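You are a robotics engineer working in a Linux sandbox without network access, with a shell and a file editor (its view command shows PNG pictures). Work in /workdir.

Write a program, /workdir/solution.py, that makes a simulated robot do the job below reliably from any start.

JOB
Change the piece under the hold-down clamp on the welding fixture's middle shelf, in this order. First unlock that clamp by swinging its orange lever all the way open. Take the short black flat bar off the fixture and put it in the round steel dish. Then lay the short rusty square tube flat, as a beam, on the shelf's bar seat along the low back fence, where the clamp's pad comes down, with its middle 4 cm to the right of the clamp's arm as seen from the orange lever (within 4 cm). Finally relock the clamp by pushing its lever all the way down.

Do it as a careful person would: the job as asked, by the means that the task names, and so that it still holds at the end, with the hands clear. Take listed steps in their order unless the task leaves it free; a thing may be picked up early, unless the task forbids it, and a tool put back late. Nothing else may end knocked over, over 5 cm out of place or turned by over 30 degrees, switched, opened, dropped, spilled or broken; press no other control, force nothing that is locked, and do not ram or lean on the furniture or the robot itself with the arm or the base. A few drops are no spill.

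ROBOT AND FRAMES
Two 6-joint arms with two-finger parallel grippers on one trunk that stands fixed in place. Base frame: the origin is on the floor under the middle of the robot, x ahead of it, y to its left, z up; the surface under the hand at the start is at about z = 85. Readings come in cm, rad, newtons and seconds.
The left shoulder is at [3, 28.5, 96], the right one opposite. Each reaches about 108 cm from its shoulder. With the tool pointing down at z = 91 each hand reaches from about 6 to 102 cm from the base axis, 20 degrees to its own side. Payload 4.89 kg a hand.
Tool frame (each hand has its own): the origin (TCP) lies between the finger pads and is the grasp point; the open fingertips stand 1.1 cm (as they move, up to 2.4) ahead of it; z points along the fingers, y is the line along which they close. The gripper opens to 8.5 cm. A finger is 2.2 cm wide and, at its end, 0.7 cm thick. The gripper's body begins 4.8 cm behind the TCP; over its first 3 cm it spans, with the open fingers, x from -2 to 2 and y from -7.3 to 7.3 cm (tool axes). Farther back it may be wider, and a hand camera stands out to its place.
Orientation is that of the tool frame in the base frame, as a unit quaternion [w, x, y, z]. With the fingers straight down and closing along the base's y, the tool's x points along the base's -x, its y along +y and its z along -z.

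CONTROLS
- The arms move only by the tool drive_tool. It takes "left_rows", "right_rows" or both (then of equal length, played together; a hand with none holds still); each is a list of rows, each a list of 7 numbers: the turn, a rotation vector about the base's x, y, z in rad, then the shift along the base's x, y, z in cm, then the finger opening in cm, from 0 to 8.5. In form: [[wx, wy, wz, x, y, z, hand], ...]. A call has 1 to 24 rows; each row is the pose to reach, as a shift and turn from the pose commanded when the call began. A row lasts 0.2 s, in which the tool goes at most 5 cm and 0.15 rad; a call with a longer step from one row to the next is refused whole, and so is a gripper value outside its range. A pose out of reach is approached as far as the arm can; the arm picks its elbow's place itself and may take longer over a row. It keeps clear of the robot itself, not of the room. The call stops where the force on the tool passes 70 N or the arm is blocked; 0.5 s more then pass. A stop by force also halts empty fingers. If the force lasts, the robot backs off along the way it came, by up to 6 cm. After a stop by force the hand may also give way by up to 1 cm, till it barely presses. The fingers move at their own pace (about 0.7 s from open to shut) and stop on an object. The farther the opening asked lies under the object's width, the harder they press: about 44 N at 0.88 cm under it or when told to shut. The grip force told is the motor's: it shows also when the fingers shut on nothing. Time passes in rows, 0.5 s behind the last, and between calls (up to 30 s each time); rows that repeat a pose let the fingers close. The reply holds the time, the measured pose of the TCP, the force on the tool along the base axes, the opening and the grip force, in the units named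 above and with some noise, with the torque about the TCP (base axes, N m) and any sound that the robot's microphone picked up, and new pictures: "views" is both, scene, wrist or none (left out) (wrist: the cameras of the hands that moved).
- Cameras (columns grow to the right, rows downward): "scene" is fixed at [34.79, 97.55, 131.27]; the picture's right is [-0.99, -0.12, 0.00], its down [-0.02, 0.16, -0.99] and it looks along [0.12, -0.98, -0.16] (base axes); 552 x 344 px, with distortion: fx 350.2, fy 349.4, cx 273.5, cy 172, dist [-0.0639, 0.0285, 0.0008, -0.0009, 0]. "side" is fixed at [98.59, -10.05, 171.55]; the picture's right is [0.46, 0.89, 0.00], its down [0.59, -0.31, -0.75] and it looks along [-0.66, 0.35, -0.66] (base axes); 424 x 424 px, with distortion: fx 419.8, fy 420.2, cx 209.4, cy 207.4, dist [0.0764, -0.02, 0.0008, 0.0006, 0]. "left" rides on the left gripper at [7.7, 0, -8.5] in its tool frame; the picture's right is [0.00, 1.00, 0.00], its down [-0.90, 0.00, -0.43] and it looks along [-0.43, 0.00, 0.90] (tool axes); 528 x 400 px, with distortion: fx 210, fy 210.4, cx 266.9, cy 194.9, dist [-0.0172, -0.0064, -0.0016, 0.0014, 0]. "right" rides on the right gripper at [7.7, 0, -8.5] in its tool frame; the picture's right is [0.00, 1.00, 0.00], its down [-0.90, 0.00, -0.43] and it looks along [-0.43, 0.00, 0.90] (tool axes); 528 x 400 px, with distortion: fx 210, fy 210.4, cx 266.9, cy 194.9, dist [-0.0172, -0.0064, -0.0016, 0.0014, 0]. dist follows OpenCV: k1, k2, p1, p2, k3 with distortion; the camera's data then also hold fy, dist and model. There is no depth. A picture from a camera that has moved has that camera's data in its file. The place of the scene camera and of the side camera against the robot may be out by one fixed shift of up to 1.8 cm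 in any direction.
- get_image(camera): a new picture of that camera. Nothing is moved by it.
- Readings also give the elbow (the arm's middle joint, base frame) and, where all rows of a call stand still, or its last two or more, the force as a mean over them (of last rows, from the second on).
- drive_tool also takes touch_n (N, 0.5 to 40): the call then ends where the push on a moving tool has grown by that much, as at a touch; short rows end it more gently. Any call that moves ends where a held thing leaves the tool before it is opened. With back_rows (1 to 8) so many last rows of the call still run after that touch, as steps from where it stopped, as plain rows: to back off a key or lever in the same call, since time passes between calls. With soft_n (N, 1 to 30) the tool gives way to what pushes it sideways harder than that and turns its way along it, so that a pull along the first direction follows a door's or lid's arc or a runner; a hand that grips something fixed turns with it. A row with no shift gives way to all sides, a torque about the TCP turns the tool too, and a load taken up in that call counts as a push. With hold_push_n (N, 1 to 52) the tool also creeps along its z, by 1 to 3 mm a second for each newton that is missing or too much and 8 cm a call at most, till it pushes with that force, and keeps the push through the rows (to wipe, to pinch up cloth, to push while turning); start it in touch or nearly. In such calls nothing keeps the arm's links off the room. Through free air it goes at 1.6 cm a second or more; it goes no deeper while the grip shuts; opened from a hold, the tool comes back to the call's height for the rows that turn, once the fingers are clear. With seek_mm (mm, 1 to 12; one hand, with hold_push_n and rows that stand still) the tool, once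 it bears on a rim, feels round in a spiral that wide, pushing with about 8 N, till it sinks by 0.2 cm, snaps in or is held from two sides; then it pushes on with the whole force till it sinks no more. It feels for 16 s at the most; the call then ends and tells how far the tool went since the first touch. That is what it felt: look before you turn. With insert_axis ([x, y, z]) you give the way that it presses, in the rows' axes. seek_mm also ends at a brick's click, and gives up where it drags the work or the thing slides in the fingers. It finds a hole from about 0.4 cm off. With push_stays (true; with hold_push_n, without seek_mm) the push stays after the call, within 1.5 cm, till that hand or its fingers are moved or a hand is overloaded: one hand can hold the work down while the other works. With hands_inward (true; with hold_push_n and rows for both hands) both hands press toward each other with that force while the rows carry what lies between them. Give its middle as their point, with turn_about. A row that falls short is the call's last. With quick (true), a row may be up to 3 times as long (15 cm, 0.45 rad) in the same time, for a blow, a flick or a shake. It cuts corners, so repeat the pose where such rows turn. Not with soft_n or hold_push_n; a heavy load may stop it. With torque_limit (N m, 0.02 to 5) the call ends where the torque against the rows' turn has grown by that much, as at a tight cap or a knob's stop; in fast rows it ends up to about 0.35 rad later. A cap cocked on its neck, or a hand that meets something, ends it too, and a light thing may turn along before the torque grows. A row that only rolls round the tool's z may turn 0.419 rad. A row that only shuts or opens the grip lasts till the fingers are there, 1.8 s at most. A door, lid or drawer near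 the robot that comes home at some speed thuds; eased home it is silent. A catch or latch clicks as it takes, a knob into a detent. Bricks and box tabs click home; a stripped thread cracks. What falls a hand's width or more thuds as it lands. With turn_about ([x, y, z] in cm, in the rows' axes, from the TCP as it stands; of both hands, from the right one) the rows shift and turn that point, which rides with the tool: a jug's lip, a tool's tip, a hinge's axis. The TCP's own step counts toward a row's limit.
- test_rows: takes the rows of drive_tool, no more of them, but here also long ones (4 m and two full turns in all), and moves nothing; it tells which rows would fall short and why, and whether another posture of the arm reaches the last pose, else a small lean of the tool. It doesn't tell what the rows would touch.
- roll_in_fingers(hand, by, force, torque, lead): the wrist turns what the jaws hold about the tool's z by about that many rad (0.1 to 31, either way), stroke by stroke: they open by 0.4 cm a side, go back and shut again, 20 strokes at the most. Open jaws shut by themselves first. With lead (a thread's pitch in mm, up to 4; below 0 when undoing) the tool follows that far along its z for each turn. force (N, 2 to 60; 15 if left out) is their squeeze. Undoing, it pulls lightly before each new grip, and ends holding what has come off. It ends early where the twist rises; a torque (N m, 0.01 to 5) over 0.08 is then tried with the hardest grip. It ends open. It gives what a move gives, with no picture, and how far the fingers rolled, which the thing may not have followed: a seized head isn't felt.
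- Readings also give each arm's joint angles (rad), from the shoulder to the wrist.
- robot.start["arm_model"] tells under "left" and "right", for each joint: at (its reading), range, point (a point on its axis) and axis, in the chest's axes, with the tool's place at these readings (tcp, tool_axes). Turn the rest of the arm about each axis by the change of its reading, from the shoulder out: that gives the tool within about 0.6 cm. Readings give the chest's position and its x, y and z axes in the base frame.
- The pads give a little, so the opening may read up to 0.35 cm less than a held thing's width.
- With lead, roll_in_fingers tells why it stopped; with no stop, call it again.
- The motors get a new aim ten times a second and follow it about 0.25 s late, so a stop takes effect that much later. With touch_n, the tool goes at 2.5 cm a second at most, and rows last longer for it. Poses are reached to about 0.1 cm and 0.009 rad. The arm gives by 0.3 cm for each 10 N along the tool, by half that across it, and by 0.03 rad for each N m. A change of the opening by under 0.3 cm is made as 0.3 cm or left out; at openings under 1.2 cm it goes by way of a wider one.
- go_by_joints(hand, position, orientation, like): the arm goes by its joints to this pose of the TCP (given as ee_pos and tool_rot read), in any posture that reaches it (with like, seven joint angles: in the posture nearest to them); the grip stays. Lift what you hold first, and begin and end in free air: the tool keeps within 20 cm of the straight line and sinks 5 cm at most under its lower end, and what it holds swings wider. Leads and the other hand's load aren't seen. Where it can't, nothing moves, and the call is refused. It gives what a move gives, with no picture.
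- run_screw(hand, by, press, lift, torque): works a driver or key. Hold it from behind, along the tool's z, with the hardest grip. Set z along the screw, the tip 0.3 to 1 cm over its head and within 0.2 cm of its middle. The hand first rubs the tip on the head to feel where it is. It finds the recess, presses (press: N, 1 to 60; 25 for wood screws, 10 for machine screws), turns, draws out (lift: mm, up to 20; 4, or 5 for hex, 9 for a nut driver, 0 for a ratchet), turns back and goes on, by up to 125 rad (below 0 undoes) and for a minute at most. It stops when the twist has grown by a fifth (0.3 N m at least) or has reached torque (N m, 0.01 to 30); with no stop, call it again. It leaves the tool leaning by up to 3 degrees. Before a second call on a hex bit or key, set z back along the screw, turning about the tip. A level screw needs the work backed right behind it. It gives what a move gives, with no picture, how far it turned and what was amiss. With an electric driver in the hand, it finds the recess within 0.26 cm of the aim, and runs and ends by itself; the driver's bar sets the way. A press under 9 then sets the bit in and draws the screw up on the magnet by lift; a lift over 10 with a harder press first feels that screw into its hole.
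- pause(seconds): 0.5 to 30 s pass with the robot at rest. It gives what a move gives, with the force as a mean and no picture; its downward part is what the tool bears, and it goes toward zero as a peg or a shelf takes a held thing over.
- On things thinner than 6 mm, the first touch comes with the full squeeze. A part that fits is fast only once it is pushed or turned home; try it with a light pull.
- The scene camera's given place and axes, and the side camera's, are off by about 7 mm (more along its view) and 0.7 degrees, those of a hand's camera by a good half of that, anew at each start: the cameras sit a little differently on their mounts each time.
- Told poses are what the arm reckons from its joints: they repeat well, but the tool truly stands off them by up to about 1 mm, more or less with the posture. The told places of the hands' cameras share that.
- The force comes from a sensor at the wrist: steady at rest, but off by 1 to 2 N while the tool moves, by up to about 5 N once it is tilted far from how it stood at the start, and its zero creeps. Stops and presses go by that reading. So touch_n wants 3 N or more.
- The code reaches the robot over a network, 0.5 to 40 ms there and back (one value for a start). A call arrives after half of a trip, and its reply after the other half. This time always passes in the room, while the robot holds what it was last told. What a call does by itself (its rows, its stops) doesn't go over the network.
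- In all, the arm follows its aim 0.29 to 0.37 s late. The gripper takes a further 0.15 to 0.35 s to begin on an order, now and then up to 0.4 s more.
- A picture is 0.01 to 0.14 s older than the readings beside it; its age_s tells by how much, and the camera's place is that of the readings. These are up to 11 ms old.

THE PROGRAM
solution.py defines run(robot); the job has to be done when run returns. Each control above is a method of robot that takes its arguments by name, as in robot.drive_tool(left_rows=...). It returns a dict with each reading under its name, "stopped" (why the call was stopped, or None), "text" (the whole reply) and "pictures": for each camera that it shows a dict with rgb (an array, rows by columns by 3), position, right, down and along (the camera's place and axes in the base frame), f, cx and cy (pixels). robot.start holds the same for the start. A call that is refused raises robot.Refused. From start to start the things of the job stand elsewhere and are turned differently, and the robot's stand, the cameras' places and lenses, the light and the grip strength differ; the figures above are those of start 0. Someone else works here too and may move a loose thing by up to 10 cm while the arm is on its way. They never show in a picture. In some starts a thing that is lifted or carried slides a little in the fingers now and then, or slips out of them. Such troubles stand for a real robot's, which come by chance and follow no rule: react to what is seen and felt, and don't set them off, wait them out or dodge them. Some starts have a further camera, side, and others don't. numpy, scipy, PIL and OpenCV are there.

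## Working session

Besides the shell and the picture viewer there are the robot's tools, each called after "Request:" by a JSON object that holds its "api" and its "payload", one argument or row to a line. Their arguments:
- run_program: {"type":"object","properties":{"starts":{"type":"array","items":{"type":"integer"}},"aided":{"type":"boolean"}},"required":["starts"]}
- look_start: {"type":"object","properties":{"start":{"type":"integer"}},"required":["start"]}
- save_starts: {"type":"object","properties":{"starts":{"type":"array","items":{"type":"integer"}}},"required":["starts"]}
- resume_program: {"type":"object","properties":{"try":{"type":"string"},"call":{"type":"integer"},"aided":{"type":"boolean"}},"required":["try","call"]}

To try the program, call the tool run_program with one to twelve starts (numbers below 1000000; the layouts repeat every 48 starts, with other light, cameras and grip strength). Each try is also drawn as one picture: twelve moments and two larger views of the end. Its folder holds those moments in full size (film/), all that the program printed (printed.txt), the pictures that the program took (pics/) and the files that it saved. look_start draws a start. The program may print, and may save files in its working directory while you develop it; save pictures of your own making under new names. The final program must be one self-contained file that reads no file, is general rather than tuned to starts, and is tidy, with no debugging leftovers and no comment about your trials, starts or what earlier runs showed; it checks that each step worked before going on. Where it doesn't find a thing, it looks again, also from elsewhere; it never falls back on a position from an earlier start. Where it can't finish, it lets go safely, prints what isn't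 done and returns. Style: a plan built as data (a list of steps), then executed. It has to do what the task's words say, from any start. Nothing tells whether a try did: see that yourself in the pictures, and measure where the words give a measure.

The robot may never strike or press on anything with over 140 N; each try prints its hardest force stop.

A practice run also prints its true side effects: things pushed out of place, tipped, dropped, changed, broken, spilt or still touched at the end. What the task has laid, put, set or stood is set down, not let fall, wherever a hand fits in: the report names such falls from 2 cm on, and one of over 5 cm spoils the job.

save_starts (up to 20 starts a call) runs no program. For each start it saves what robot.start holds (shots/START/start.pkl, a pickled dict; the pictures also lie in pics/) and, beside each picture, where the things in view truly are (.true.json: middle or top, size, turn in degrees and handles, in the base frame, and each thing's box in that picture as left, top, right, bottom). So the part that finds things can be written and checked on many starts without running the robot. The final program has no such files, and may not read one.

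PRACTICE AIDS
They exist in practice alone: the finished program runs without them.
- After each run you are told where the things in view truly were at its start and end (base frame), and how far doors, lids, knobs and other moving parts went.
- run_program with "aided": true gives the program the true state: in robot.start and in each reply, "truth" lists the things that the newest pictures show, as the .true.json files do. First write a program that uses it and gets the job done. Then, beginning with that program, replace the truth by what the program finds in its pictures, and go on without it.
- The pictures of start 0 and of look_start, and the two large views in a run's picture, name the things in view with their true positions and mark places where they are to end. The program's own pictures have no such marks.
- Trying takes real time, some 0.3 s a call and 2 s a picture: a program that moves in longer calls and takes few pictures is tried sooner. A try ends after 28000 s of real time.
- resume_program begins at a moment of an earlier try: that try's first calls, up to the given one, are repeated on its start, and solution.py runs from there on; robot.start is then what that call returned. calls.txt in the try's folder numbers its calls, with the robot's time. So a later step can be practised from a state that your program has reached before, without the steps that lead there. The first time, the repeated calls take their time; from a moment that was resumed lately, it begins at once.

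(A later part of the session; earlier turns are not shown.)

Request:
{"api": "run_program", "payload": {
  "starts": [1254,1255,1256,1257,1258,1259,1260,1261,1262,1263,1264,1265]
}}

```text
start 1254: the program ran to its end; ended at 558 s after 217 calls; force stops 0; side effects: none; picture: runs/056_start1254/film.png
truly, at the start (base frame, cm): middle clamp lever middle [72.8, 18.8, 116.8], turned to -0.0 degrees (shut 0.0, open 58.0); flat bar middle [89.0, 15.0, 112.9], turned -90.0 degrees; steel parts dish middle [57.2, -27.5, 87.1], turned 7.0 degrees; rusty tube end middle [60.8, 24.1, 86.3], turned -89.0 degrees; crossbar seat top [90.4, 20.1, 112.3], turned -90.0 degrees
truly, at the end (base frame, cm): middle clamp lever middle [72.8, 18.8, 116.8], turned to -0.0 degrees (shut 0.0, open 58.0); flat bar middle [56.9, -27.6, 87.3], turned 117.0 degrees; steel parts dish middle [57.2, -27.5, 87.1], turned 7.0 degrees; rusty tube end middle [90.1, 14.8, 113.6], turned -93.0 degrees; crossbar seat top [90.4, 20.1, 112.3], turned -90.0 degrees
truly, parts that move: middle clamp lever turns from 0 (shut) to 58 (open) degrees: -0 at the start, -0 to 57.8 on the way, -0 at the end; middle clamp bar turns from -1 (shut) to 82 (open) degrees: -0 at the start, -0 to 79.2 on the way, 0 at the end; right clamp bar turns from -1 (shut) to 82 (open) degrees: 0 at the start, 0 to 0 on the way, -0 at the end; right push clamp lever turns from 0 (shut) to 98 (open) degrees: 0 at the start, 0 to 0 on the way, 0 at the end; right clamp lever turns from 0 (shut) to 58 (open) degrees: -0 at the start, -0 to -0 on the way, 0 at the end; left clamp bar turns from -1 (shut) to 82 (open) degrees: 0 at the start, 0 to 0 on the way, -0 at the end; left push clamp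 lever turns from 0 (shut) to 98 (open) degrees: 98 at the start, 98 to 98 on the way, 98 at the end; left clamp lever turns from 0 (shut) to 58 (open) degrees: 0 at the start, 0 to 0 on the way, 0 at the end
Done: find the fixture.
Done: unlock the middle clamp.
Done: put the flat bar in the dish.
Done: lay the tube on the bar seat.
Done: relock the middle clamp.
Done: see that both pieces are still in place.
Done: take the hands away.

start 1255: the program ran to its end; ended at 317 s after 131 calls; force stops 0; side effects: none; picture: runs/056_start1255/film.png
truly, at the start (base frame, cm): middle clamp lever middle [47.8, 23.8, 116.8], turned to -0.0 degrees (shut 0.0, open 58.0); flat bar middle [64.0, 20.0, 112.9], turned -90.0 degrees; steel parts dish middle [39.3, -21.0, 87.1], turned -85.0 degrees; rusty tube end middle [38.5, 31.3, 86.3], turned 35.0 degrees; crossbar seat top [65.4, 25.1, 112.3], turned -90.0 degrees; right clamp bar middle [61.3, -6.0, 138.7], turned to 0.0 degrees (shut -1.0, open 82.0); right push clamp lever middle [64.7, -13.6, 133.5], turned to 0.0 degrees (shut 0.0, open 98.0); right clamp lever middle [62.9, -19.5, 138.7], turned to -0.0 degrees (shut 0.0, open 58.0); left clamp bar middle [61.3, 56.2, 138.1], turned to 0.0 degrees (shut -1.0, open 82.0); middle clamp bar middle [61.4, 23.8, 118.2], turned to -0.0 degrees (shut -1.0, open 82.0); left push clamp lever middle [62.1, 58.6, 133.6], turned to 98.0 degrees (shut 0.0, open 98.0); foot plate middle [65.9, -2.6, 104.8], turned -90.0 degrees
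truly, at the end (base frame, cm): middle clamp lever middle [47.8, 23.8, 116.8], turned to -0.0 degrees (shut 0.0, open 58.0); flat bar middle [39.3, -21.0, 87.3], turned -76.0 degrees; steel parts dish middle [39.3, -21.0, 87.1], turned -85.0 degrees; rusty tube end middle [65.3, 19.8, 113.6], turned 90.0 degrees; crossbar seat top [65.4, 25.1, 112.3], turned -90.0 degrees; left clamp bar middle [61.3, 56.2, 138.1], turned to -0.0 degrees (shut -1.0, open 82.0); left push clamp lever middle [62.1, 58.6, 133.6], turned to 98.0 degrees (shut 0.0, open 98.0); middle clamp bar middle [61.4, 23.8, 118.2], turned to 0.0 degrees (shut -1.0, open 82.0); right clamp lever middle [62.9, -19.5, 138.7], turned to 0.0 degrees (shut 0.0, open 58.0); foot plate middle [32.4, -40.0, 91.3], turned -90.0 degrees; foot plate middle [65.4, 51.8, 104.8], turned -90.0 degrees; foot plate middle [33.3, -40.2, 90.7], turned -90.0 degrees; foot plate middle [33.0, -40.2, 90.1], turned -90.0 degrees
truly, parts that move: middle clamp lever turns from 0 (shut) to 58 (open) degrees: -0 at the start, -0 to 57.9 on the way, -0 at the end; right clamp bar turns from -1 (shut) to 82 (open) degrees: 0 at the start, 0 to 0 on the way, -0 at the end; right push clamp lever turns from 0 (shut) to 98 (open) degrees: 0 at the start, 0 to 0 on the way, 0 at the end; right clamp lever turns from 0 (shut) to 58 (open) degrees: -0 at the start, -0 to -0 on the way, 0 at the end; left clamp bar turns from -1 (shut) to 82 (open) degrees: 0 at the start, 0 to 0 on the way, -0 at the end; middle clamp bar turns from -1 (shut) to 82 (open) degrees: -0 at the start, -0 to 79.4 on the way, 0 at the end; left push clamp lever turns from 0 (shut) to 98 (open) degrees: 98 at the start, 98 to 98 on the way, 98 at the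 end; torch trigger slides from 0 (shut) to 5 (open) mm: -0 at the start, -0 to -0 on the way, -0 at the end
Done: find the fixture.
Done: unlock the middle clamp.
Done: put the flat bar in the dish.
Done: lay the tube on the bar seat.
Done: relock the middle clamp.
Done: see that both pieces are still in place.
Done: take the hands away.

start 1256: the program ran to its end; ended at 338 s after 144 calls; force stops 0; side effects: none; picture: runs/056_start1256/film.png
truly, at the start (base frame, cm): middle clamp lever middle [42.8, 23.8, 116.8], turned to -0.0 degrees (shut 0.0, open 58.0); flat bar middle [59.0, 20.0, 112.9], turned -90.0 degrees; steel parts dish middle [32.7, -20.9, 87.1], turned 171.0 degrees; rusty tube end middle [30.9, 17.7, 86.3], turned -72.0 degrees; crossbar seat top [60.4, 25.1, 112.3], turned -90.0 degrees; right clamp bar middle [56.3, -6.0, 138.7], turned to 0.0 degrees (shut -1.0, open 82.0); right clamp lever middle [57.9, -19.5, 138.7], turned to -0.0 degrees (shut 0.0, open 58.0); left clamp bar middle [56.3, 56.2, 138.1], turned to 0.0 degrees (shut -1.0, open 82.0); middle clamp bar middle [56.4, 23.8, 118.2], turned to -0.0 degrees (shut -1.0, open 82.0); left push clamp lever middle [57.1, 58.6, 133.6], turned to 98.0 degrees (shut 0.0, open 98.0); left push clamp plunger middle [61.1, 57.0, 133.6], slid to 1.21 (shut -0.1, open 1.4); foot plate middle [60.9, -2.6, 104.8], turned -90.0 degrees; left clamp lever middle [57.9, 69.7, 138.1], turned to -0.0 degrees (shut 0.0, open 58.0)
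truly, at the end (base frame, cm): middle clamp lever middle [42.8, 23.8, 116.8], turned to -0.0 degrees (shut 0.0, open 58.0); flat bar middle [32.7, -20.8, 87.4], turned 120.0 degrees; steel parts dish middle [32.7, -20.7, 87.1], turned 171.0 degrees; rusty tube end middle [60.4, 19.9, 113.6], turned -90.0 degrees; crossbar seat top [60.4, 25.1, 112.3], turned -90.0 degrees; left clamp bar middle [56.3, 56.2, 138.1], turned to -0.0 degrees (shut -1.0, open 82.0); left push clamp lever middle [57.1, 58.6, 133.6], turned to 98.0 degrees (shut 0.0, open 98.0); left clamp lever middle [57.9, 69.7, 138.1], turned to 0.0 degrees (shut 0.0, open 58.0); middle clamp bar middle [56.4, 23.8, 118.2], turned to 0.0 degrees (shut -1.0, open 82.0); right clamp lever middle [57.9, -19.5, 138.7], turned to 0.0 degrees (shut 0.0, open 58.0); foot plate middle [60.4, 51.8, 104.8], turned -90.0 degrees; foot plate middle [27.4, -40.0, 91.3], turned -90.0 degrees; foot plate middle [28.3, -40.2, 90.7], turned -90.0 degrees; foot plate middle [28.0, -40.2, 90.1], turned -90.0 degrees
truly, parts that move: middle clamp lever turns from 0 (shut) to 58 (open) degrees: -0 at the start, -0 to 58 on the way, -0 at the end; right clamp bar turns from -1 (shut) to 82 (open) degrees: 0 at the start, 0 to 0 on the way, -0 at the end; right clamp lever turns from 0 (shut) to 58 (open) degrees: -0 at the start, -0 to -0 on the way, 0 at the end; left clamp bar turns from -1 (shut) to 82 (open) degrees: 0 at the start, 0 to 0 on the way, -0 at the end; middle clamp bar turns from -1 (shut) to 82 (open) degrees: -0 at the start, -0 to 79.7 on the way, 0 at the end; left push clamp lever turns from 0 (shut) to 98 (open) degrees: 98 at the start, 98 to 98 on the way, 98 at the end; left push clamp plunger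 slides from -1 (shut) to 14 (open) mm: 12.1 at the start, 12.1 to 12.1 on the way, 12.1 at the end; left clamp lever turns from 0 (shut) to 58 (open) degrees: -0 at the start, -0 to -0 on the way, 0 at the end
Done: find the fixture.
Done: unlock the middle clamp.
Done: put the flat bar in the dish.
Trying to lay the tube on the bar seat: the fingers did not close squarely on the square tube.
Done: lay the tube on the bar seat.
Done: relock the middle clamp.
Done: see that both pieces are still in place.
Done: take the hands away.

start 1257: the program ran to its end; ended at 289 s after 124 calls; force stops 0; side effects: none; picture: runs/056_start1257/film.png
truly, at the start (base frame, cm): middle clamp lever middle [52.8, 18.8, 116.8], turned to -0.0 degrees (shut 0.0, open 58.0); flat bar middle [69.0, 15.0, 112.9], turned -90.0 degrees; steel parts dish middle [38.5, -14.8, 87.1], turned 178.0 degrees; rusty tube end middle [34.2, 17.8, 86.3], turned -63.0 degrees; crossbar seat top [70.4, 20.1, 112.3], turned -90.0 degrees; right clamp bar middle [66.3, -11.0, 138.7], turned to 0.0 degrees (shut -1.0, open 82.0); right clamp lever middle [67.9, -24.5, 138.7], turned to -0.0 degrees (shut 0.0, open 58.0); left clamp bar middle [66.3, 51.2, 138.1], turned to 0.0 degrees (shut -1.0, open 82.0); middle clamp bar middle [66.4, 18.8, 118.2], turned to -0.0 degrees (shut -1.0, open 82.0); left push clamp lever middle [67.1, 53.6, 133.6], turned to 98.0 degrees (shut 0.0, open 98.0)
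truly, at the end (base frame, cm): middle clamp lever middle [52.8, 18.8, 116.8], turned to -0.0 degrees (shut 0.0, open 58.0); flat bar middle [38.5, -14.7, 87.3], turned 135.0 degrees; steel parts dish middle [38.4, -14.8, 87.1], turned 177.0 degrees; rusty tube end middle [70.4, 15.0, 113.6], turned -90.0 degrees; crossbar seat top [70.4, 20.1, 112.3], turned -90.0 degrees; left clamp bar middle [66.3, 51.2, 138.1], turned to -0.0 degrees (shut -1.0, open 82.0); left push clamp lever middle [67.1, 53.6, 133.6], turned to 98.0 degrees (shut 0.0, open 98.0); left clamp lever middle [67.9, 64.7, 138.1], turned to 0.0 degrees (shut 0.0, open 58.0); foot plate middle [37.4, -45.0, 91.3], turned -90.0 degrees; foot plate middle [38.3, -45.2, 90.7], turned -90.0 degrees; foot plate middle [38.0, -45.2, 90.1], turned -90.0 degrees; foot plate middle [37.5, -45.1, 89.5], turned -88.0 degrees
truly, parts that move: middle clamp lever turns from 0 (shut) to 58 (open) degrees: -0 at the start, -0 to 57.9 on the way, -0 at the end; right clamp bar turns from -1 (shut) to 82 (open) degrees: 0 at the start, 0 to 0 on the way, -0 at the end; right clamp lever turns from 0 (shut) to 58 (open) degrees: -0 at the start, -0 to -0 on the way, 0 at the end; left clamp bar turns from -1 (shut) to 82 (open) degrees: 0 at the start, 0 to 0 on the way, -0 at the end; middle clamp bar turns from -1 (shut) to 82 (open) degrees: -0 at the start, -0 to 79.5 on the way, 0 at the end; left push clamp lever turns from 0 (shut) to 98 (open) degrees: 98 at the start, 98 to 98 on the way, 98 at the end; torch trigger slides from 0 (shut) to 5 (open) mm: -0 at the start, -0 to -0 on the way, -0 at the end; left clamp lever turns from 0 (shut) to 58 (open) degrees: 0 at the start, 0 to 0 on the way, 0 at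 the end
Done: find the fixture.
Done: unlock the middle clamp.
Done: put the flat bar in the dish.
Done: lay the tube on the bar seat.
Done: relock the middle clamp.
Done: see that both pieces are still in place.
Done: take the hands away.

start 1258: the program ran to its end; ended at 283 s after 124 calls; force stops 0; side effects: none; picture: runs/056_start1258/film.png
truly, at the start (base frame, cm): middle clamp lever middle [42.8, 18.8, 116.8], turned to -0.0 degrees (shut 0.0, open 58.0); flat bar middle [59.0, 15.0, 112.9], turned -90.0 degrees; steel parts dish middle [30.4, -18.5, 87.1], turned 69.0 degrees; rusty tube end middle [22.9, 2.0, 86.3], turned -95.0 degrees; crossbar seat top [60.4, 20.1, 112.3], turned -90.0 degrees; right clamp bar middle [56.3, -11.0, 138.7], turned to 0.0 degrees (shut -1.0, open 82.0); right push clamp lever middle [59.7, -18.6, 133.5], turned to 0.0 degrees (shut 0.0, open 98.0); left clamp bar middle [56.3, 51.2, 138.1], turned to 0.0 degrees (shut -1.0, open 82.0); left push clamp lever middle [57.1, 53.6, 133.6], turned to 98.0 degrees (shut 0.0, open 98.0); middle clamp bar middle [56.4, 18.8, 118.2], turned to -0.0 degrees (shut -1.0, open 82.0); left push clamp plunger middle [61.1, 52.0, 133.6], slid to 1.21 (shut -0.1, open 1.4); foot plate middle [60.9, -7.6, 104.8], turned -90.0 degrees; left clamp lever middle [57.9, 64.7, 138.1], turned to -0.0 degrees (shut 0.0, open 58.0); foot plate middle [60.4, 46.8, 104.8], turned -90.0 degrees; welding fixture middle [58.7, 19.8, 115.6], turned -90.0 degrees
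truly, at the end (base frame, cm): middle clamp lever middle [42.8, 18.8, 116.8], turned to -0.0 degrees (shut 0.0, open 58.0); flat bar middle [30.5, -18.4, 87.4], turned 150.0 degrees; steel parts dish middle [30.4, -18.5, 87.1], turned 69.0 degrees; rusty tube end middle [60.4, 14.8, 113.6], turned -90.0 degrees; crossbar seat top [60.4, 20.1, 112.3], turned -90.0 degrees; left clamp bar middle [56.3, 51.2, 138.1], turned to -0.0 degrees (shut -1.0, open 82.0); left push clamp lever middle [57.1, 53.6, 133.6], turned to 98.0 degrees (shut 0.0, open 98.0); left clamp lever middle [57.9, 64.7, 138.1], turned to 0.0 degrees (shut 0.0, open 58.0); right push clamp lever middle [59.7, -18.6, 133.5], turned to 0.0 degrees (shut 0.0, open 98.0); foot plate middle [60.4, 46.8, 104.8], turned -90.0 degrees; middle clamp bar middle [56.4, 18.8, 118.2], turned to 0.0 degrees (shut -1.0, open 82.0); foot plate middle [27.4, -45.0, 91.3], turned -90.0 degrees; foot plate middle [28.3, -45.2, 90.7], turned -90.0 degrees; right clamp bar middle [56.3, -11.0, 138.7], turned to -0.0 degrees (shut -1.0, open 82.0); foot plate middle [28.0, -45.2, 90.1], turned -90.0 degrees; foot plate middle [27.5, -45.1, 89.5], turned -88.0 degrees
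truly, parts that move: middle clamp lever turns from 0 (shut) to 58 (open) degrees: -0 at the start, -0 to 57.8 on the way, -0 at the end; right clamp bar turns from -1 (shut) to 82 (open) degrees: 0 at the start, 0 to 0 on the way, -0 at the end; right push clamp lever turns from 0 (shut) to 98 (open) degrees: 0 at the start, 0 to 0 on the way, 0 at the end; left clamp bar turns from -1 (shut) to 82 (open) degrees: 0 at the start, 0 to 0 on the way, -0 at the end; left push clamp lever turns from 0 (shut) to 98 (open) degrees: 98 at the start, 98 to 98 on the way, 98 at the end; middle clamp bar turns from -1 (shut) to 82 (open) degrees: -0 at the start, -0 to 79.3 on the way, 0 at the end; left push clamp plunger slides from -1 (shut) to 14 (open) mm: 12.1 at the start, 12.1 to 12.1 on the way, 12.1 at the end; left clamp lever turns from 0 (shut) to 58 (open) degrees: -0 at the start, -0 to -0 on the way, 0 at the end
Done: find the fixture.
Done: unlock the middle clamp.
Done: put the flat bar in the dish.
Done: lay the tube on the bar seat.
Done: relock the middle clamp.
Done: see that both pieces are still in place.
Done: take the hands away.

start 1259: the program ran to its end; ended at 382 s after 160 calls; force stops 0; side effects: none; picture: runs/056_start1259/film.png
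truly, at the start (base frame, cm): middle clamp lever middle [62.8, 18.8, 116.8], turned to -0.0 degrees (shut 0.0, open 58.0); flat bar middle [79.0, 15.0, 112.9], turned -90.0 degrees; steel parts dish middle [48.8, -27.9, 87.1], turned -104.0 degrees; rusty tube end middle [53.5, 26.1, 86.3], turned -64.0 degrees; crossbar seat top [80.4, 20.1, 112.3], turned -90.0 degrees; right clamp bar middle [76.3, -11.0, 138.7], turned to 0.0 degrees (shut -1.0, open 82.0); right clamp lever middle [77.9, -24.5, 138.7], turned to -0.0 degrees (shut 0.0, open 58.0); right push clamp lever middle [79.7, -18.6, 133.5], turned to 0.0 degrees (shut 0.0, open 98.0); middle clamp bar middle [76.4, 18.8, 118.2], turned to -0.0 degrees (shut -1.0, open 82.0); left clamp bar middle [76.3, 51.2, 138.1], turned to 0.0 degrees (shut -1.0, open 82.0)
truly, at the end (base frame, cm): middle clamp lever middle [62.8, 18.8, 116.8], turned to -0.0 degrees (shut 0.0, open 58.0); flat bar middle [48.8, -27.9, 87.3], turned 135.0 degrees; steel parts dish middle [48.8, -27.9, 87.1], turned -104.0 degrees; rusty tube end middle [80.3, 14.8, 113.6], turned 90.0 degrees; crossbar seat top [80.4, 20.1, 112.3], turned -90.0 degrees; left clamp bar middle [76.3, 51.2, 138.1], turned to -0.0 degrees (shut -1.0, open 82.0); left push clamp lever middle [77.1, 53.6, 133.6], turned to 98.0 degrees (shut 0.0, open 98.0)
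truly, parts that move: middle clamp lever turns from 0 (shut) to 58 (open) degrees: -0 at the start, -0 to 58 on the way, -0 at the end; right clamp bar turns from -1 (shut) to 82 (open) degrees: 0 at the start, 0 to 0 on the way, -0 at the end; right clamp lever turns from 0 (shut) to 58 (open) degrees: -0 at the start, -0 to -0 on the way, 0 at the end; right push clamp lever turns from 0 (shut) to 98 (open) degrees: 0 at the start, 0 to 0 on the way, 0 at the end; middle clamp bar turns from -1 (shut) to 82 (open) degrees: -0 at the start, -0 to 79.8 on the way, 0 at the end; left clamp bar turns from -1 (shut) to 82 (open) degrees: 0 at the start, 0 to 0 on the way, -0 at the end; left push clamp plunger slides from -1 (shut) to 14 (open) mm: 12.1 at the start, 12.1 to 12.1 on the way, 12.1 at the end; left push clamp lever turns from 0 (shut) to 98 (open) degrees: 98 at the start, 98 to 98 on the way, 98 at the end
Done: find the fixture.
Done: unlock the middle clamp.
Done: put the flat bar in the dish.
Trying to lay the tube on the bar seat: the left arm was held up: stopped in row 5 (left hand): the held thing left the tool; the commanded pose is now the measured one.
The square tube slipped out of the left hand.
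Done: lay the tube on the bar seat.
Done: relock the middle clamp.
Done: see that both pieces are still in place.
Done: take the hands away.

start 1260: the program ran to its end; ended at 295 s after 127 calls; force stops 0; side effects: none; picture: runs/056_start1260/film.png
truly, at the start (base frame, cm): middle clamp lever middle [62.8, 18.8, 116.8], turned to -0.0 degrees (shut 0.0, open 58.0); flat bar middle [79.0, 15.0, 112.9], turned -90.0 degrees; steel parts dish middle [47.5, -29.3, 87.1], turned -94.0 degrees; rusty tube end middle [46.7, 21.8, 86.3], turned -128.0 degrees; crossbar seat top [80.4, 20.1, 112.3], turned -90.0 degrees; right clamp bar middle [76.3, -11.0, 138.7], turned to 0.0 degrees (shut -1.0, open 82.0); right push clamp lever middle [79.7, -18.6, 133.5], turned to 0.0 degrees (shut 0.0, open 98.0); right clamp lever middle [77.9, -24.5, 138.7], turned to -0.0 degrees (shut 0.0, open 58.0); left clamp bar middle [76.3, 51.2, 138.1], turned to 0.0 degrees (shut -1.0, open 82.0)
truly, at the end (base frame, cm): middle clamp lever middle [62.8, 18.8, 116.8], turned to -0.0 degrees (shut 0.0, open 58.0); flat bar middle [47.4, -29.3, 87.4], turned 135.0 degrees; steel parts dish middle [47.5, -29.3, 87.1], turned -94.0 degrees; rusty tube end middle [80.3, 14.8, 113.6], turned -90.0 degrees; crossbar seat top [80.4, 20.1, 112.3], turned -90.0 degrees; left clamp bar middle [76.3, 51.2, 138.1], turned to -0.0 degrees (shut -1.0, open 82.0)
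truly, parts that move: middle clamp lever turns from 0 (shut) to 58 (open) degrees: -0 at the start, -0 to 58 on the way, -0 at the end; right clamp bar turns from -1 (shut) to 82 (open) degrees: 0 at the start, 0 to 0 on the way, -0 at the end; right push clamp lever turns from 0 (shut) to 98 (open) degrees: 0 at the start, 0 to 0 on the way, 0 at the end; right clamp lever turns from 0 (shut) to 58 (open) degrees: -0 at the start, -0 to -0 on the way, 0 at the end; left clamp bar turns from -1 (shut) to 82 (open) degrees: 0 at the start, 0 to 0 on the way, -0 at the end; middle clamp bar turns from -1 (shut) to 82 (open) degrees: -0 at the start, -0 to 79.7 on the way, 0 at the end; left push clamp lever turns from 0 (shut) to 98 (open) degrees: 98 at the start, 98 to 98 on the way, 98 at the end; torch trigger slides from 0 (shut) to 5 (open) mm: -0 at the start, -0 to -0 on the way, -0 at the end
Done: find the fixture.
Done: unlock the middle clamp.
Done: put the flat bar in the dish.
Done: lay the tube on the bar seat.
Done: relock the middle clamp.
Done: see that both pieces are still in place.
Done: take the hands away.

start 1261: the program ran to its end; ended at 440 s after 171 calls; force stops 0; side effects: none; picture: runs/056_start1261/film.png
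truly, at the start (base frame, cm): middle clamp lever middle [62.8, 8.8, 116.8], turned to -0.0 degrees (shut 0.0, open 58.0); flat bar middle [79.0, 5.0, 112.9], turned -90.0 degrees; steel parts dish middle [49.9, -9.3, 87.1], turned -126.0 degrees; rusty tube end middle [52.6, 17.2, 86.3], turned 0.0 degrees; crossbar seat top [80.4, 10.1, 112.3], turned -90.0 degrees; right clamp bar middle [76.3, -21.0, 138.7], turned to 0.0 degrees (shut -1.0, open 82.0)
truly, at the end (base frame, cm): middle clamp lever middle [62.8, 8.8, 116.8], turned to -0.0 degrees (shut 0.0, open 58.0); flat bar middle [49.4, -9.4, 87.4], turned -103.0 degrees; steel parts dish middle [49.8, -9.4, 87.1], turned -125.0 degrees; rusty tube end middle [80.3, 4.4, 113.6], turned -91.0 degrees; crossbar seat top [80.4, 10.1, 112.3], turned -90.0 degrees; left clamp bar middle [76.3, 41.2, 138.1], turned to -0.0 degrees (shut -1.0, open 82.0); left push clamp lever middle [77.1, 43.6, 133.6], turned to 98.0 degrees (shut 0.0, open 98.0)
truly, parts that move: middle clamp lever turns from 0 (shut) to 58 (open) degrees: -0 at the start, -0 to 58 on the way, -0 at the end; right clamp bar turns from -1 (shut) to 82 (open) degrees: 0 at the start, 0 to 0 on the way, -0 at the end; middle clamp bar turns from -1 (shut) to 82 (open) degrees: -0 at the start, -0 to 79.8 on the way, 0 at the end; right push clamp lever turns from 0 (shut) to 98 (open) degrees: 0 at the start, 0 to 0 on the way, -0 at the end; left clamp bar turns from -1 (shut) to 82 (open) degrees: 0 at the start, 0 to 0 on the way, -0 at the end; left push clamp plunger slides from -1 (shut) to 14 (open) mm: 12.1 at the start, 12.1 to 12.1 on the way, 12.1 at the end; left push clamp lever turns from 0 (shut) to 98 (open) degrees: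 98 at the start, 98 to 98 on the way, 98 at the end; left clamp lever turns from 0 (shut) to 58 (open) degrees: 0 at the start, 0 to 0 on the way, 0 at the end
Done: find the fixture.
Done: unlock the middle clamp.
Done: put the flat bar in the dish.
Trying to lay the tube on the bar seat: the left arm was held up: stopped in row 11 (left hand): the held thing left the tool; the commanded pose is now the measured one.
The square tube slipped out of the left hand.
Done: lay the tube on the bar seat.
Done: relock the middle clamp.
Done: see that both pieces are still in place.
Done: take the hands away.

start 1262: the program ran to its end; ended at 366 s after 156 calls; force stops 0; side effects: none; picture: runs/056_start1262/film.png
truly, at the start (base frame, cm): middle clamp lever middle [47.8, 13.8, 116.8], turned to -0.0 degrees (shut 0.0, open 58.0); flat bar middle [64.0, 10.0, 112.9], turned -90.0 degrees; steel parts dish middle [31.8, -18.3, 87.1], turned 21.0 degrees; rusty tube end middle [32.2, 7.5, 86.3], turned -148.0 degrees; crossbar seat top [65.4, 15.1, 112.3], turned -90.0 degrees; right clamp bar middle [61.3, -16.0, 138.7], turned to 0.0 degrees (shut -1.0, open 82.0); left clamp bar middle [61.3, 46.2, 138.1], turned to 0.0 degrees (shut -1.0, open 82.0); left push clamp lever middle [62.1, 48.6, 133.6], turned to 98.0 degrees (shut 0.0, open 98.0); middle clamp bar middle [61.4, 13.8, 118.2], turned to -0.0 degrees (shut -1.0, open 82.0); left push clamp plunger middle [66.1, 47.0, 133.6], slid to 1.21 (shut -0.1, open 1.4); left clamp lever middle [62.9, 59.7, 138.1], turned to -0.0 degrees (shut 0.0, open 58.0); foot plate middle [65.9, -12.6, 104.8], turned -90.0 degrees; foot plate middle [65.4, 41.8, 104.8], turned -90.0 degrees
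truly, at the end (base frame, cm): middle clamp lever middle [47.8, 13.8, 116.8], turned to -0.0 degrees (shut 0.0, open 58.0); flat bar middle [31.7, -18.3, 87.2], turned 135.0 degrees; steel parts dish middle [31.8, -18.3, 87.1], turned 21.0 degrees; rusty tube end middle [65.3, 9.9, 113.6], turned 90.0 degrees; crossbar seat top [65.4, 15.1, 112.3], turned -90.0 degrees; left clamp bar middle [61.3, 46.2, 138.1], turned to -0.0 degrees (shut -1.0, open 82.0); left push clamp lever middle [62.1, 48.6, 133.6], turned to 98.0 degrees (shut 0.0, open 98.0); left clamp lever middle [62.9, 59.7, 138.1], turned to 0.0 degrees (shut 0.0, open 58.0); foot plate middle [32.4, -50.0, 91.3], turned -90.0 degrees; right clamp bar middle [61.3, -16.0, 138.7], turned to -0.0 degrees (shut -1.0, open 82.0); foot plate middle [33.3, -50.2, 90.7], turned -90.0 degrees; foot plate middle [33.0, -50.2, 90.1], turned -90.0 degrees; foot plate middle [65.4, 41.8, 104.8], turned -90.0 degrees; foot plate middle [32.5, -50.1, 89.5], turned -88.0 degrees
truly, parts that move: middle clamp lever turns from 0 (shut) to 58 (open) degrees: -0 at the start, -0 to 57.8 on the way, -0 at the end; right clamp bar turns from -1 (shut) to 82 (open) degrees: 0 at the start, 0 to 0 on the way, -0 at the end; left clamp bar turns from -1 (shut) to 82 (open) degrees: 0 at the start, 0 to 0 on the way, -0 at the end; left push clamp lever turns from 0 (shut) to 98 (open) degrees: 98 at the start, 98 to 98 on the way, 98 at the end; middle clamp bar turns from -1 (shut) to 82 (open) degrees: -0 at the start, -0 to 79.2 on the way, 0 at the end; left push clamp plunger slides from -1 (shut) to 14 (open) mm: 12.1 at the start, 12.1 to 12.1 on the way, 12.1 at the end; left clamp lever turns from 0 (shut) to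 58 (open) degrees: -0 at the start, -0 to -0 on the way, 0 at the end; torch trigger slides from 0 (shut) to 5 (open) mm: -0 at the start, -0 to -0 on the way, -0 at the end
Done: find the fixture.
Done: unlock the middle clamp.
Done: put the flat bar in the dish.
The square tube slipped out of the left hand.
Trying to lay the tube on the bar seat: the square tube has to be taken again.
Done: lay the tube on the bar seat.
Done: relock the middle clamp.
Done: see that both pieces are still in place.
Done: take the hands away.

start 1263: the program ran to its end; ended at 300 s after 126 calls; force stops 0; side effects: none; picture: runs/056_start1263/film.png
truly, at the start (base frame, cm): middle clamp lever middle [62.8, 18.8, 116.8], turned to -0.0 degrees (shut 0.0, open 58.0); flat bar middle [79.0, 15.0, 112.9], turned -90.0 degrees; steel parts dish middle [53.0, -17.4, 87.1], turned -99.0 degrees; rusty tube end middle [54.5, 22.0, 86.3], turned -49.0 degrees; crossbar seat top [80.4, 20.1, 112.3], turned -90.0 degrees; right clamp bar middle [76.3, -11.0, 138.7], turned to 0.0 degrees (shut -1.0, open 82.0); right clamp lever middle [77.9, -24.5, 138.7], turned to -0.0 degrees (shut 0.0, open 58.0)
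truly, at the end (base frame, cm): middle clamp lever middle [62.8, 18.8, 116.8], turned to -0.0 degrees (shut 0.0, open 58.0); flat bar middle [53.0, -17.4, 87.2], turned -60.0 degrees; steel parts dish middle [53.0, -17.4, 87.1], turned -99.0 degrees; rusty tube end middle [80.3, 14.6, 113.6], turned 90.0 degrees; crossbar seat top [80.4, 20.1, 112.3], turned -90.0 degrees; left clamp bar middle [76.3, 51.2, 138.1], turned to -0.0 degrees (shut -1.0, open 82.0); left push clamp lever middle [77.1, 53.6, 133.6], turned to 98.0 degrees (shut 0.0, open 98.0)
truly, parts that move: middle clamp lever turns from 0 (shut) to 58 (open) degrees: -0 at the start, -0 to 58 on the way, -0 at the end; right clamp bar turns from -1 (shut) to 82 (open) degrees: 0 at the start, 0 to 0 on the way, -0 at the end; right clamp lever turns from 0 (shut) to 58 (open) degrees: -0 at the start, -0 to -0 on the way, 0 at the end; middle clamp bar turns from -1 (shut) to 82 (open) degrees: -0 at the start, -0 to 79.7 on the way, 0 at the end; left clamp bar turns from -1 (shut) to 82 (open) degrees: 0 at the start, 0 to 0 on the way, -0 at the end; left push clamp plunger slides from -1 (shut) to 14 (open) mm: 12.1 at the start, 12.1 to 12.1 on the way, 12.1 at the end; left push clamp lever turns from 0 (shut) to 98 (open) degrees: 98 at the start, 98 to 98 on the way, 98 at the end; torch trigger slides from 0 (shut) to 5 (open) mm: -0 at the start, -0 to -0 on the way, -0 at the end
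Done: find the fixture.
Done: unlock the middle clamp.
Done: put the flat bar in the dish.
Done: lay the tube on the bar seat.
Done: relock the middle clamp.
Done: see that both pieces are still in place.
Done: take the hands away.

start 1264: the program ran to its end; ended at 283 s after 124 calls; force stops 0; side effects: none; picture: runs/056_start1264/film.png
truly, at the start (base frame, cm): middle clamp lever middle [47.8, 23.8, 116.8], turned to -0.0 degrees (shut 0.0, open 58.0); flat bar middle [64.0, 20.0, 112.9], turned -90.0 degrees; steel parts dish middle [37.6, -8.2, 87.1], turned -21.0 degrees; rusty tube end middle [29.8, 14.7, 86.3], turned 153.0 degrees; crossbar seat top [65.4, 25.1, 112.3], turned -90.0 degrees; right clamp bar middle [61.3, -6.0, 138.7], turned to 0.0 degrees (shut -1.0, open 82.0); right push clamp lever middle [64.7, -13.6, 133.5], turned to 0.0 degrees (shut 0.0, open 98.0); right clamp lever middle [62.9, -19.5, 138.7], turned to -0.0 degrees (shut 0.0, open 58.0); middle clamp bar middle [61.4, 23.8, 118.2], turned to -0.0 degrees (shut -1.0, open 82.0); left clamp bar middle [61.3, 56.2, 138.1], turned to 0.0 degrees (shut -1.0, open 82.0); left push clamp lever middle [62.1, 58.6, 133.6], turned to 98.0 degrees (shut 0.0, open 98.0); left push clamp plunger middle [66.1, 57.0, 133.6], slid to 1.21 (shut -0.1, open 1.4); foot plate middle [65.9, -2.6, 104.8], turned -90.0 degrees
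truly, at the end (base frame, cm): middle clamp lever middle [47.8, 23.8, 116.8], turned to -0.0 degrees (shut 0.0, open 58.0); flat bar middle [37.7, -8.2, 87.3], turned -91.0 degrees; steel parts dish middle [37.6, -8.2, 87.1], turned -21.0 degrees; rusty tube end middle [65.3, 20.0, 113.6], turned -90.0 degrees; crossbar seat top [65.4, 25.1, 112.3], turned -90.0 degrees; left clamp bar middle [61.3, 56.2, 138.1], turned to -0.0 degrees (shut -1.0, open 82.0); left push clamp lever middle [62.1, 58.6, 133.6], turned to 98.0 degrees (shut 0.0, open 98.0); left clamp lever middle [62.9, 69.7, 138.1], turned to 0.0 degrees (shut 0.0, open 58.0); middle clamp bar middle [61.4, 23.8, 118.2], turned to 0.0 degrees (shut -1.0, open 82.0); right clamp lever middle [62.9, -19.5, 138.7], turned to 0.0 degrees (shut 0.0, open 58.0); foot plate middle [32.4, -40.0, 91.3], turned -90.0 degrees; foot plate middle [65.4, 51.8, 104.8], turned -90.0 degrees; foot plate middle [33.3, -40.2, 90.7], turned -90.0 degrees; foot plate middle [33.0, -40.2, 90.1], turned -90.0 degrees
truly, parts that move: middle clamp lever turns from 0 (shut) to 58 (open) degrees: -0 at the start, -0 to 57.8 on the way, -0 at the end; right clamp bar turns from -1 (shut) to 82 (open) degrees: 0 at the start, 0 to 0 on the way, -0 at the end; right push clamp lever turns from 0 (shut) to 98 (open) degrees: 0 at the start, 0 to 0 on the way, 0 at the end; right clamp lever turns from 0 (shut) to 58 (open) degrees: -0 at the start, -0 to -0 on the way, 0 at the end; middle clamp bar turns from -1 (shut) to 82 (open) degrees: -0 at the start, -0 to 79.3 on the way, 0 at the end; left clamp bar turns from -1 (shut) to 82 (open) degrees: 0 at the start, 0 to 0 on the way, -0 at the end; left push clamp lever turns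 from 0 (shut) to 98 (open) degrees: 98 at the start, 98 to 98 on the way, 98 at the end; left push clamp plunger slides from -1 (shut) to 14 (open) mm: 12.1 at the start, 12.1 to 12.1 on the way, 12.1 at the end
Done: find the fixture.
Done: unlock the middle clamp.
Done: put the flat bar in the dish.
Done: lay the tube on the bar seat.
Done: relock the middle clamp.
Done: see that both pieces are still in place.
Done: take the hands away.

start 1265: the program ran to its end; ended at 429 s after 180 calls; force stops 0; side effects: none; picture: runs/056_start1265/film.png
truly, at the start (base frame, cm): middle clamp lever middle [42.8, 23.8, 116.8], turned to -0.0 degrees (shut 0.0, open 58.0); flat bar middle [59.0, 20.0, 112.9], turned -90.0 degrees; steel parts dish middle [26.5, -24.4, 87.1], turned 102.0 degrees; rusty tube end middle [38.9, 1.9, 86.3], turned -116.0 degrees; crossbar seat top [60.4, 25.1, 112.3], turned -90.0 degrees; right clamp bar middle [56.3, -6.0, 138.7], turned to 0.0 degrees (shut -1.0, open 82.0); right push clamp lever middle [59.7, -13.6, 133.5], turned to 0.0 degrees (shut 0.0, open 98.0); middle clamp bar middle [56.4, 23.8, 118.2], turned to -0.0 degrees (shut -1.0, open 82.0); right clamp lever middle [57.9, -19.5, 138.7], turned to -0.0 degrees (shut 0.0, open 58.0); left clamp bar middle [56.3, 56.2, 138.1], turned to 0.0 degrees (shut -1.0, open 82.0); left push clamp lever middle [57.1, 58.6, 133.6], turned to 98.0 degrees (shut 0.0, open 98.0); foot plate middle [60.9, -2.6, 104.8], turned -90.0 degrees; welding fixture middle [58.7, 24.8, 115.6], turned -90.0 degrees
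truly, at the end (base frame, cm): middle clamp lever middle [42.8, 23.8, 116.8], turned to -0.0 degrees (shut 0.0, open 58.0); flat bar middle [26.5, -24.2, 87.1], turned 89.0 degrees; steel parts dish middle [26.5, -24.2, 87.1], turned 101.0 degrees; rusty tube end middle [60.2, 19.8, 113.6], turned -90.0 degrees; crossbar seat top [60.4, 25.1, 112.3], turned -90.0 degrees; left clamp bar middle [56.3, 56.2, 138.1], turned to -0.0 degrees (shut -1.0, open 82.0); left push clamp lever middle [57.1, 58.6, 133.6], turned to 98.0 degrees (shut 0.0, open 98.0); middle clamp bar middle [56.4, 23.8, 118.2], turned to 0.0 degrees (shut -1.0, open 82.0); right clamp lever middle [57.9, -19.5, 138.7], turned to 0.0 degrees (shut 0.0, open 58.0); foot plate middle [60.4, 51.8, 104.8], turned -90.0 degrees; right push clamp lever middle [59.7, -13.6, 133.5], turned to 0.0 degrees (shut 0.0, open 98.0); foot plate middle [27.4, -40.0, 91.3], turned -90.0 degrees; foot plate middle [28.3, -40.2, 90.7], turned -90.0 degrees; foot plate middle [28.0, -40.2, 90.1], turned -90.0 degrees
truly, parts that move: middle clamp lever turns from 0 (shut) to 58 (open) degrees: -0 at the start, -0 to 57.9 on the way, -0 at the end; right clamp bar turns from -1 (shut) to 82 (open) degrees: 0 at the start, 0 to 0 on the way, -0 at the end; right push clamp lever turns from 0 (shut) to 98 (open) degrees: 0 at the start, 0 to 0 on the way, 0 at the end; middle clamp bar turns from -1 (shut) to 82 (open) degrees: -0 at the start, -0 to 79.6 on the way, 0 at the end; right clamp lever turns from 0 (shut) to 58 (open) degrees: -0 at the start, -0 to -0 on the way, 0 at the end; left clamp bar turns from -1 (shut) to 82 (open) degrees: 0 at the start, 0 to 0 on the way, -0 at the end; left push clamp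 lever turns from 0 (shut) to 98 (open) degrees: 98 at the start, 98 to 98 on the way, 98 at the end; torch trigger slides from 0 (shut) to 5 (open) mm: -0 at the start, -0 to -0 on the way, -0 at the end
Done: find the fixture.
Done: unlock the middle clamp.
Done: put the flat bar in the dish.
The square tube slipped out of the left hand.
Trying to lay the tube on the bar seat: the square tube has to be taken again.
The square tube slipped out of the left hand.
Trying to lay the tube on the bar seat: the square tube has to be taken again.
Done: lay the tube on the bar seat.
Done: relock the middle clamp.
Done: see that both pieces are still in place.
Done: take the hands away.
```

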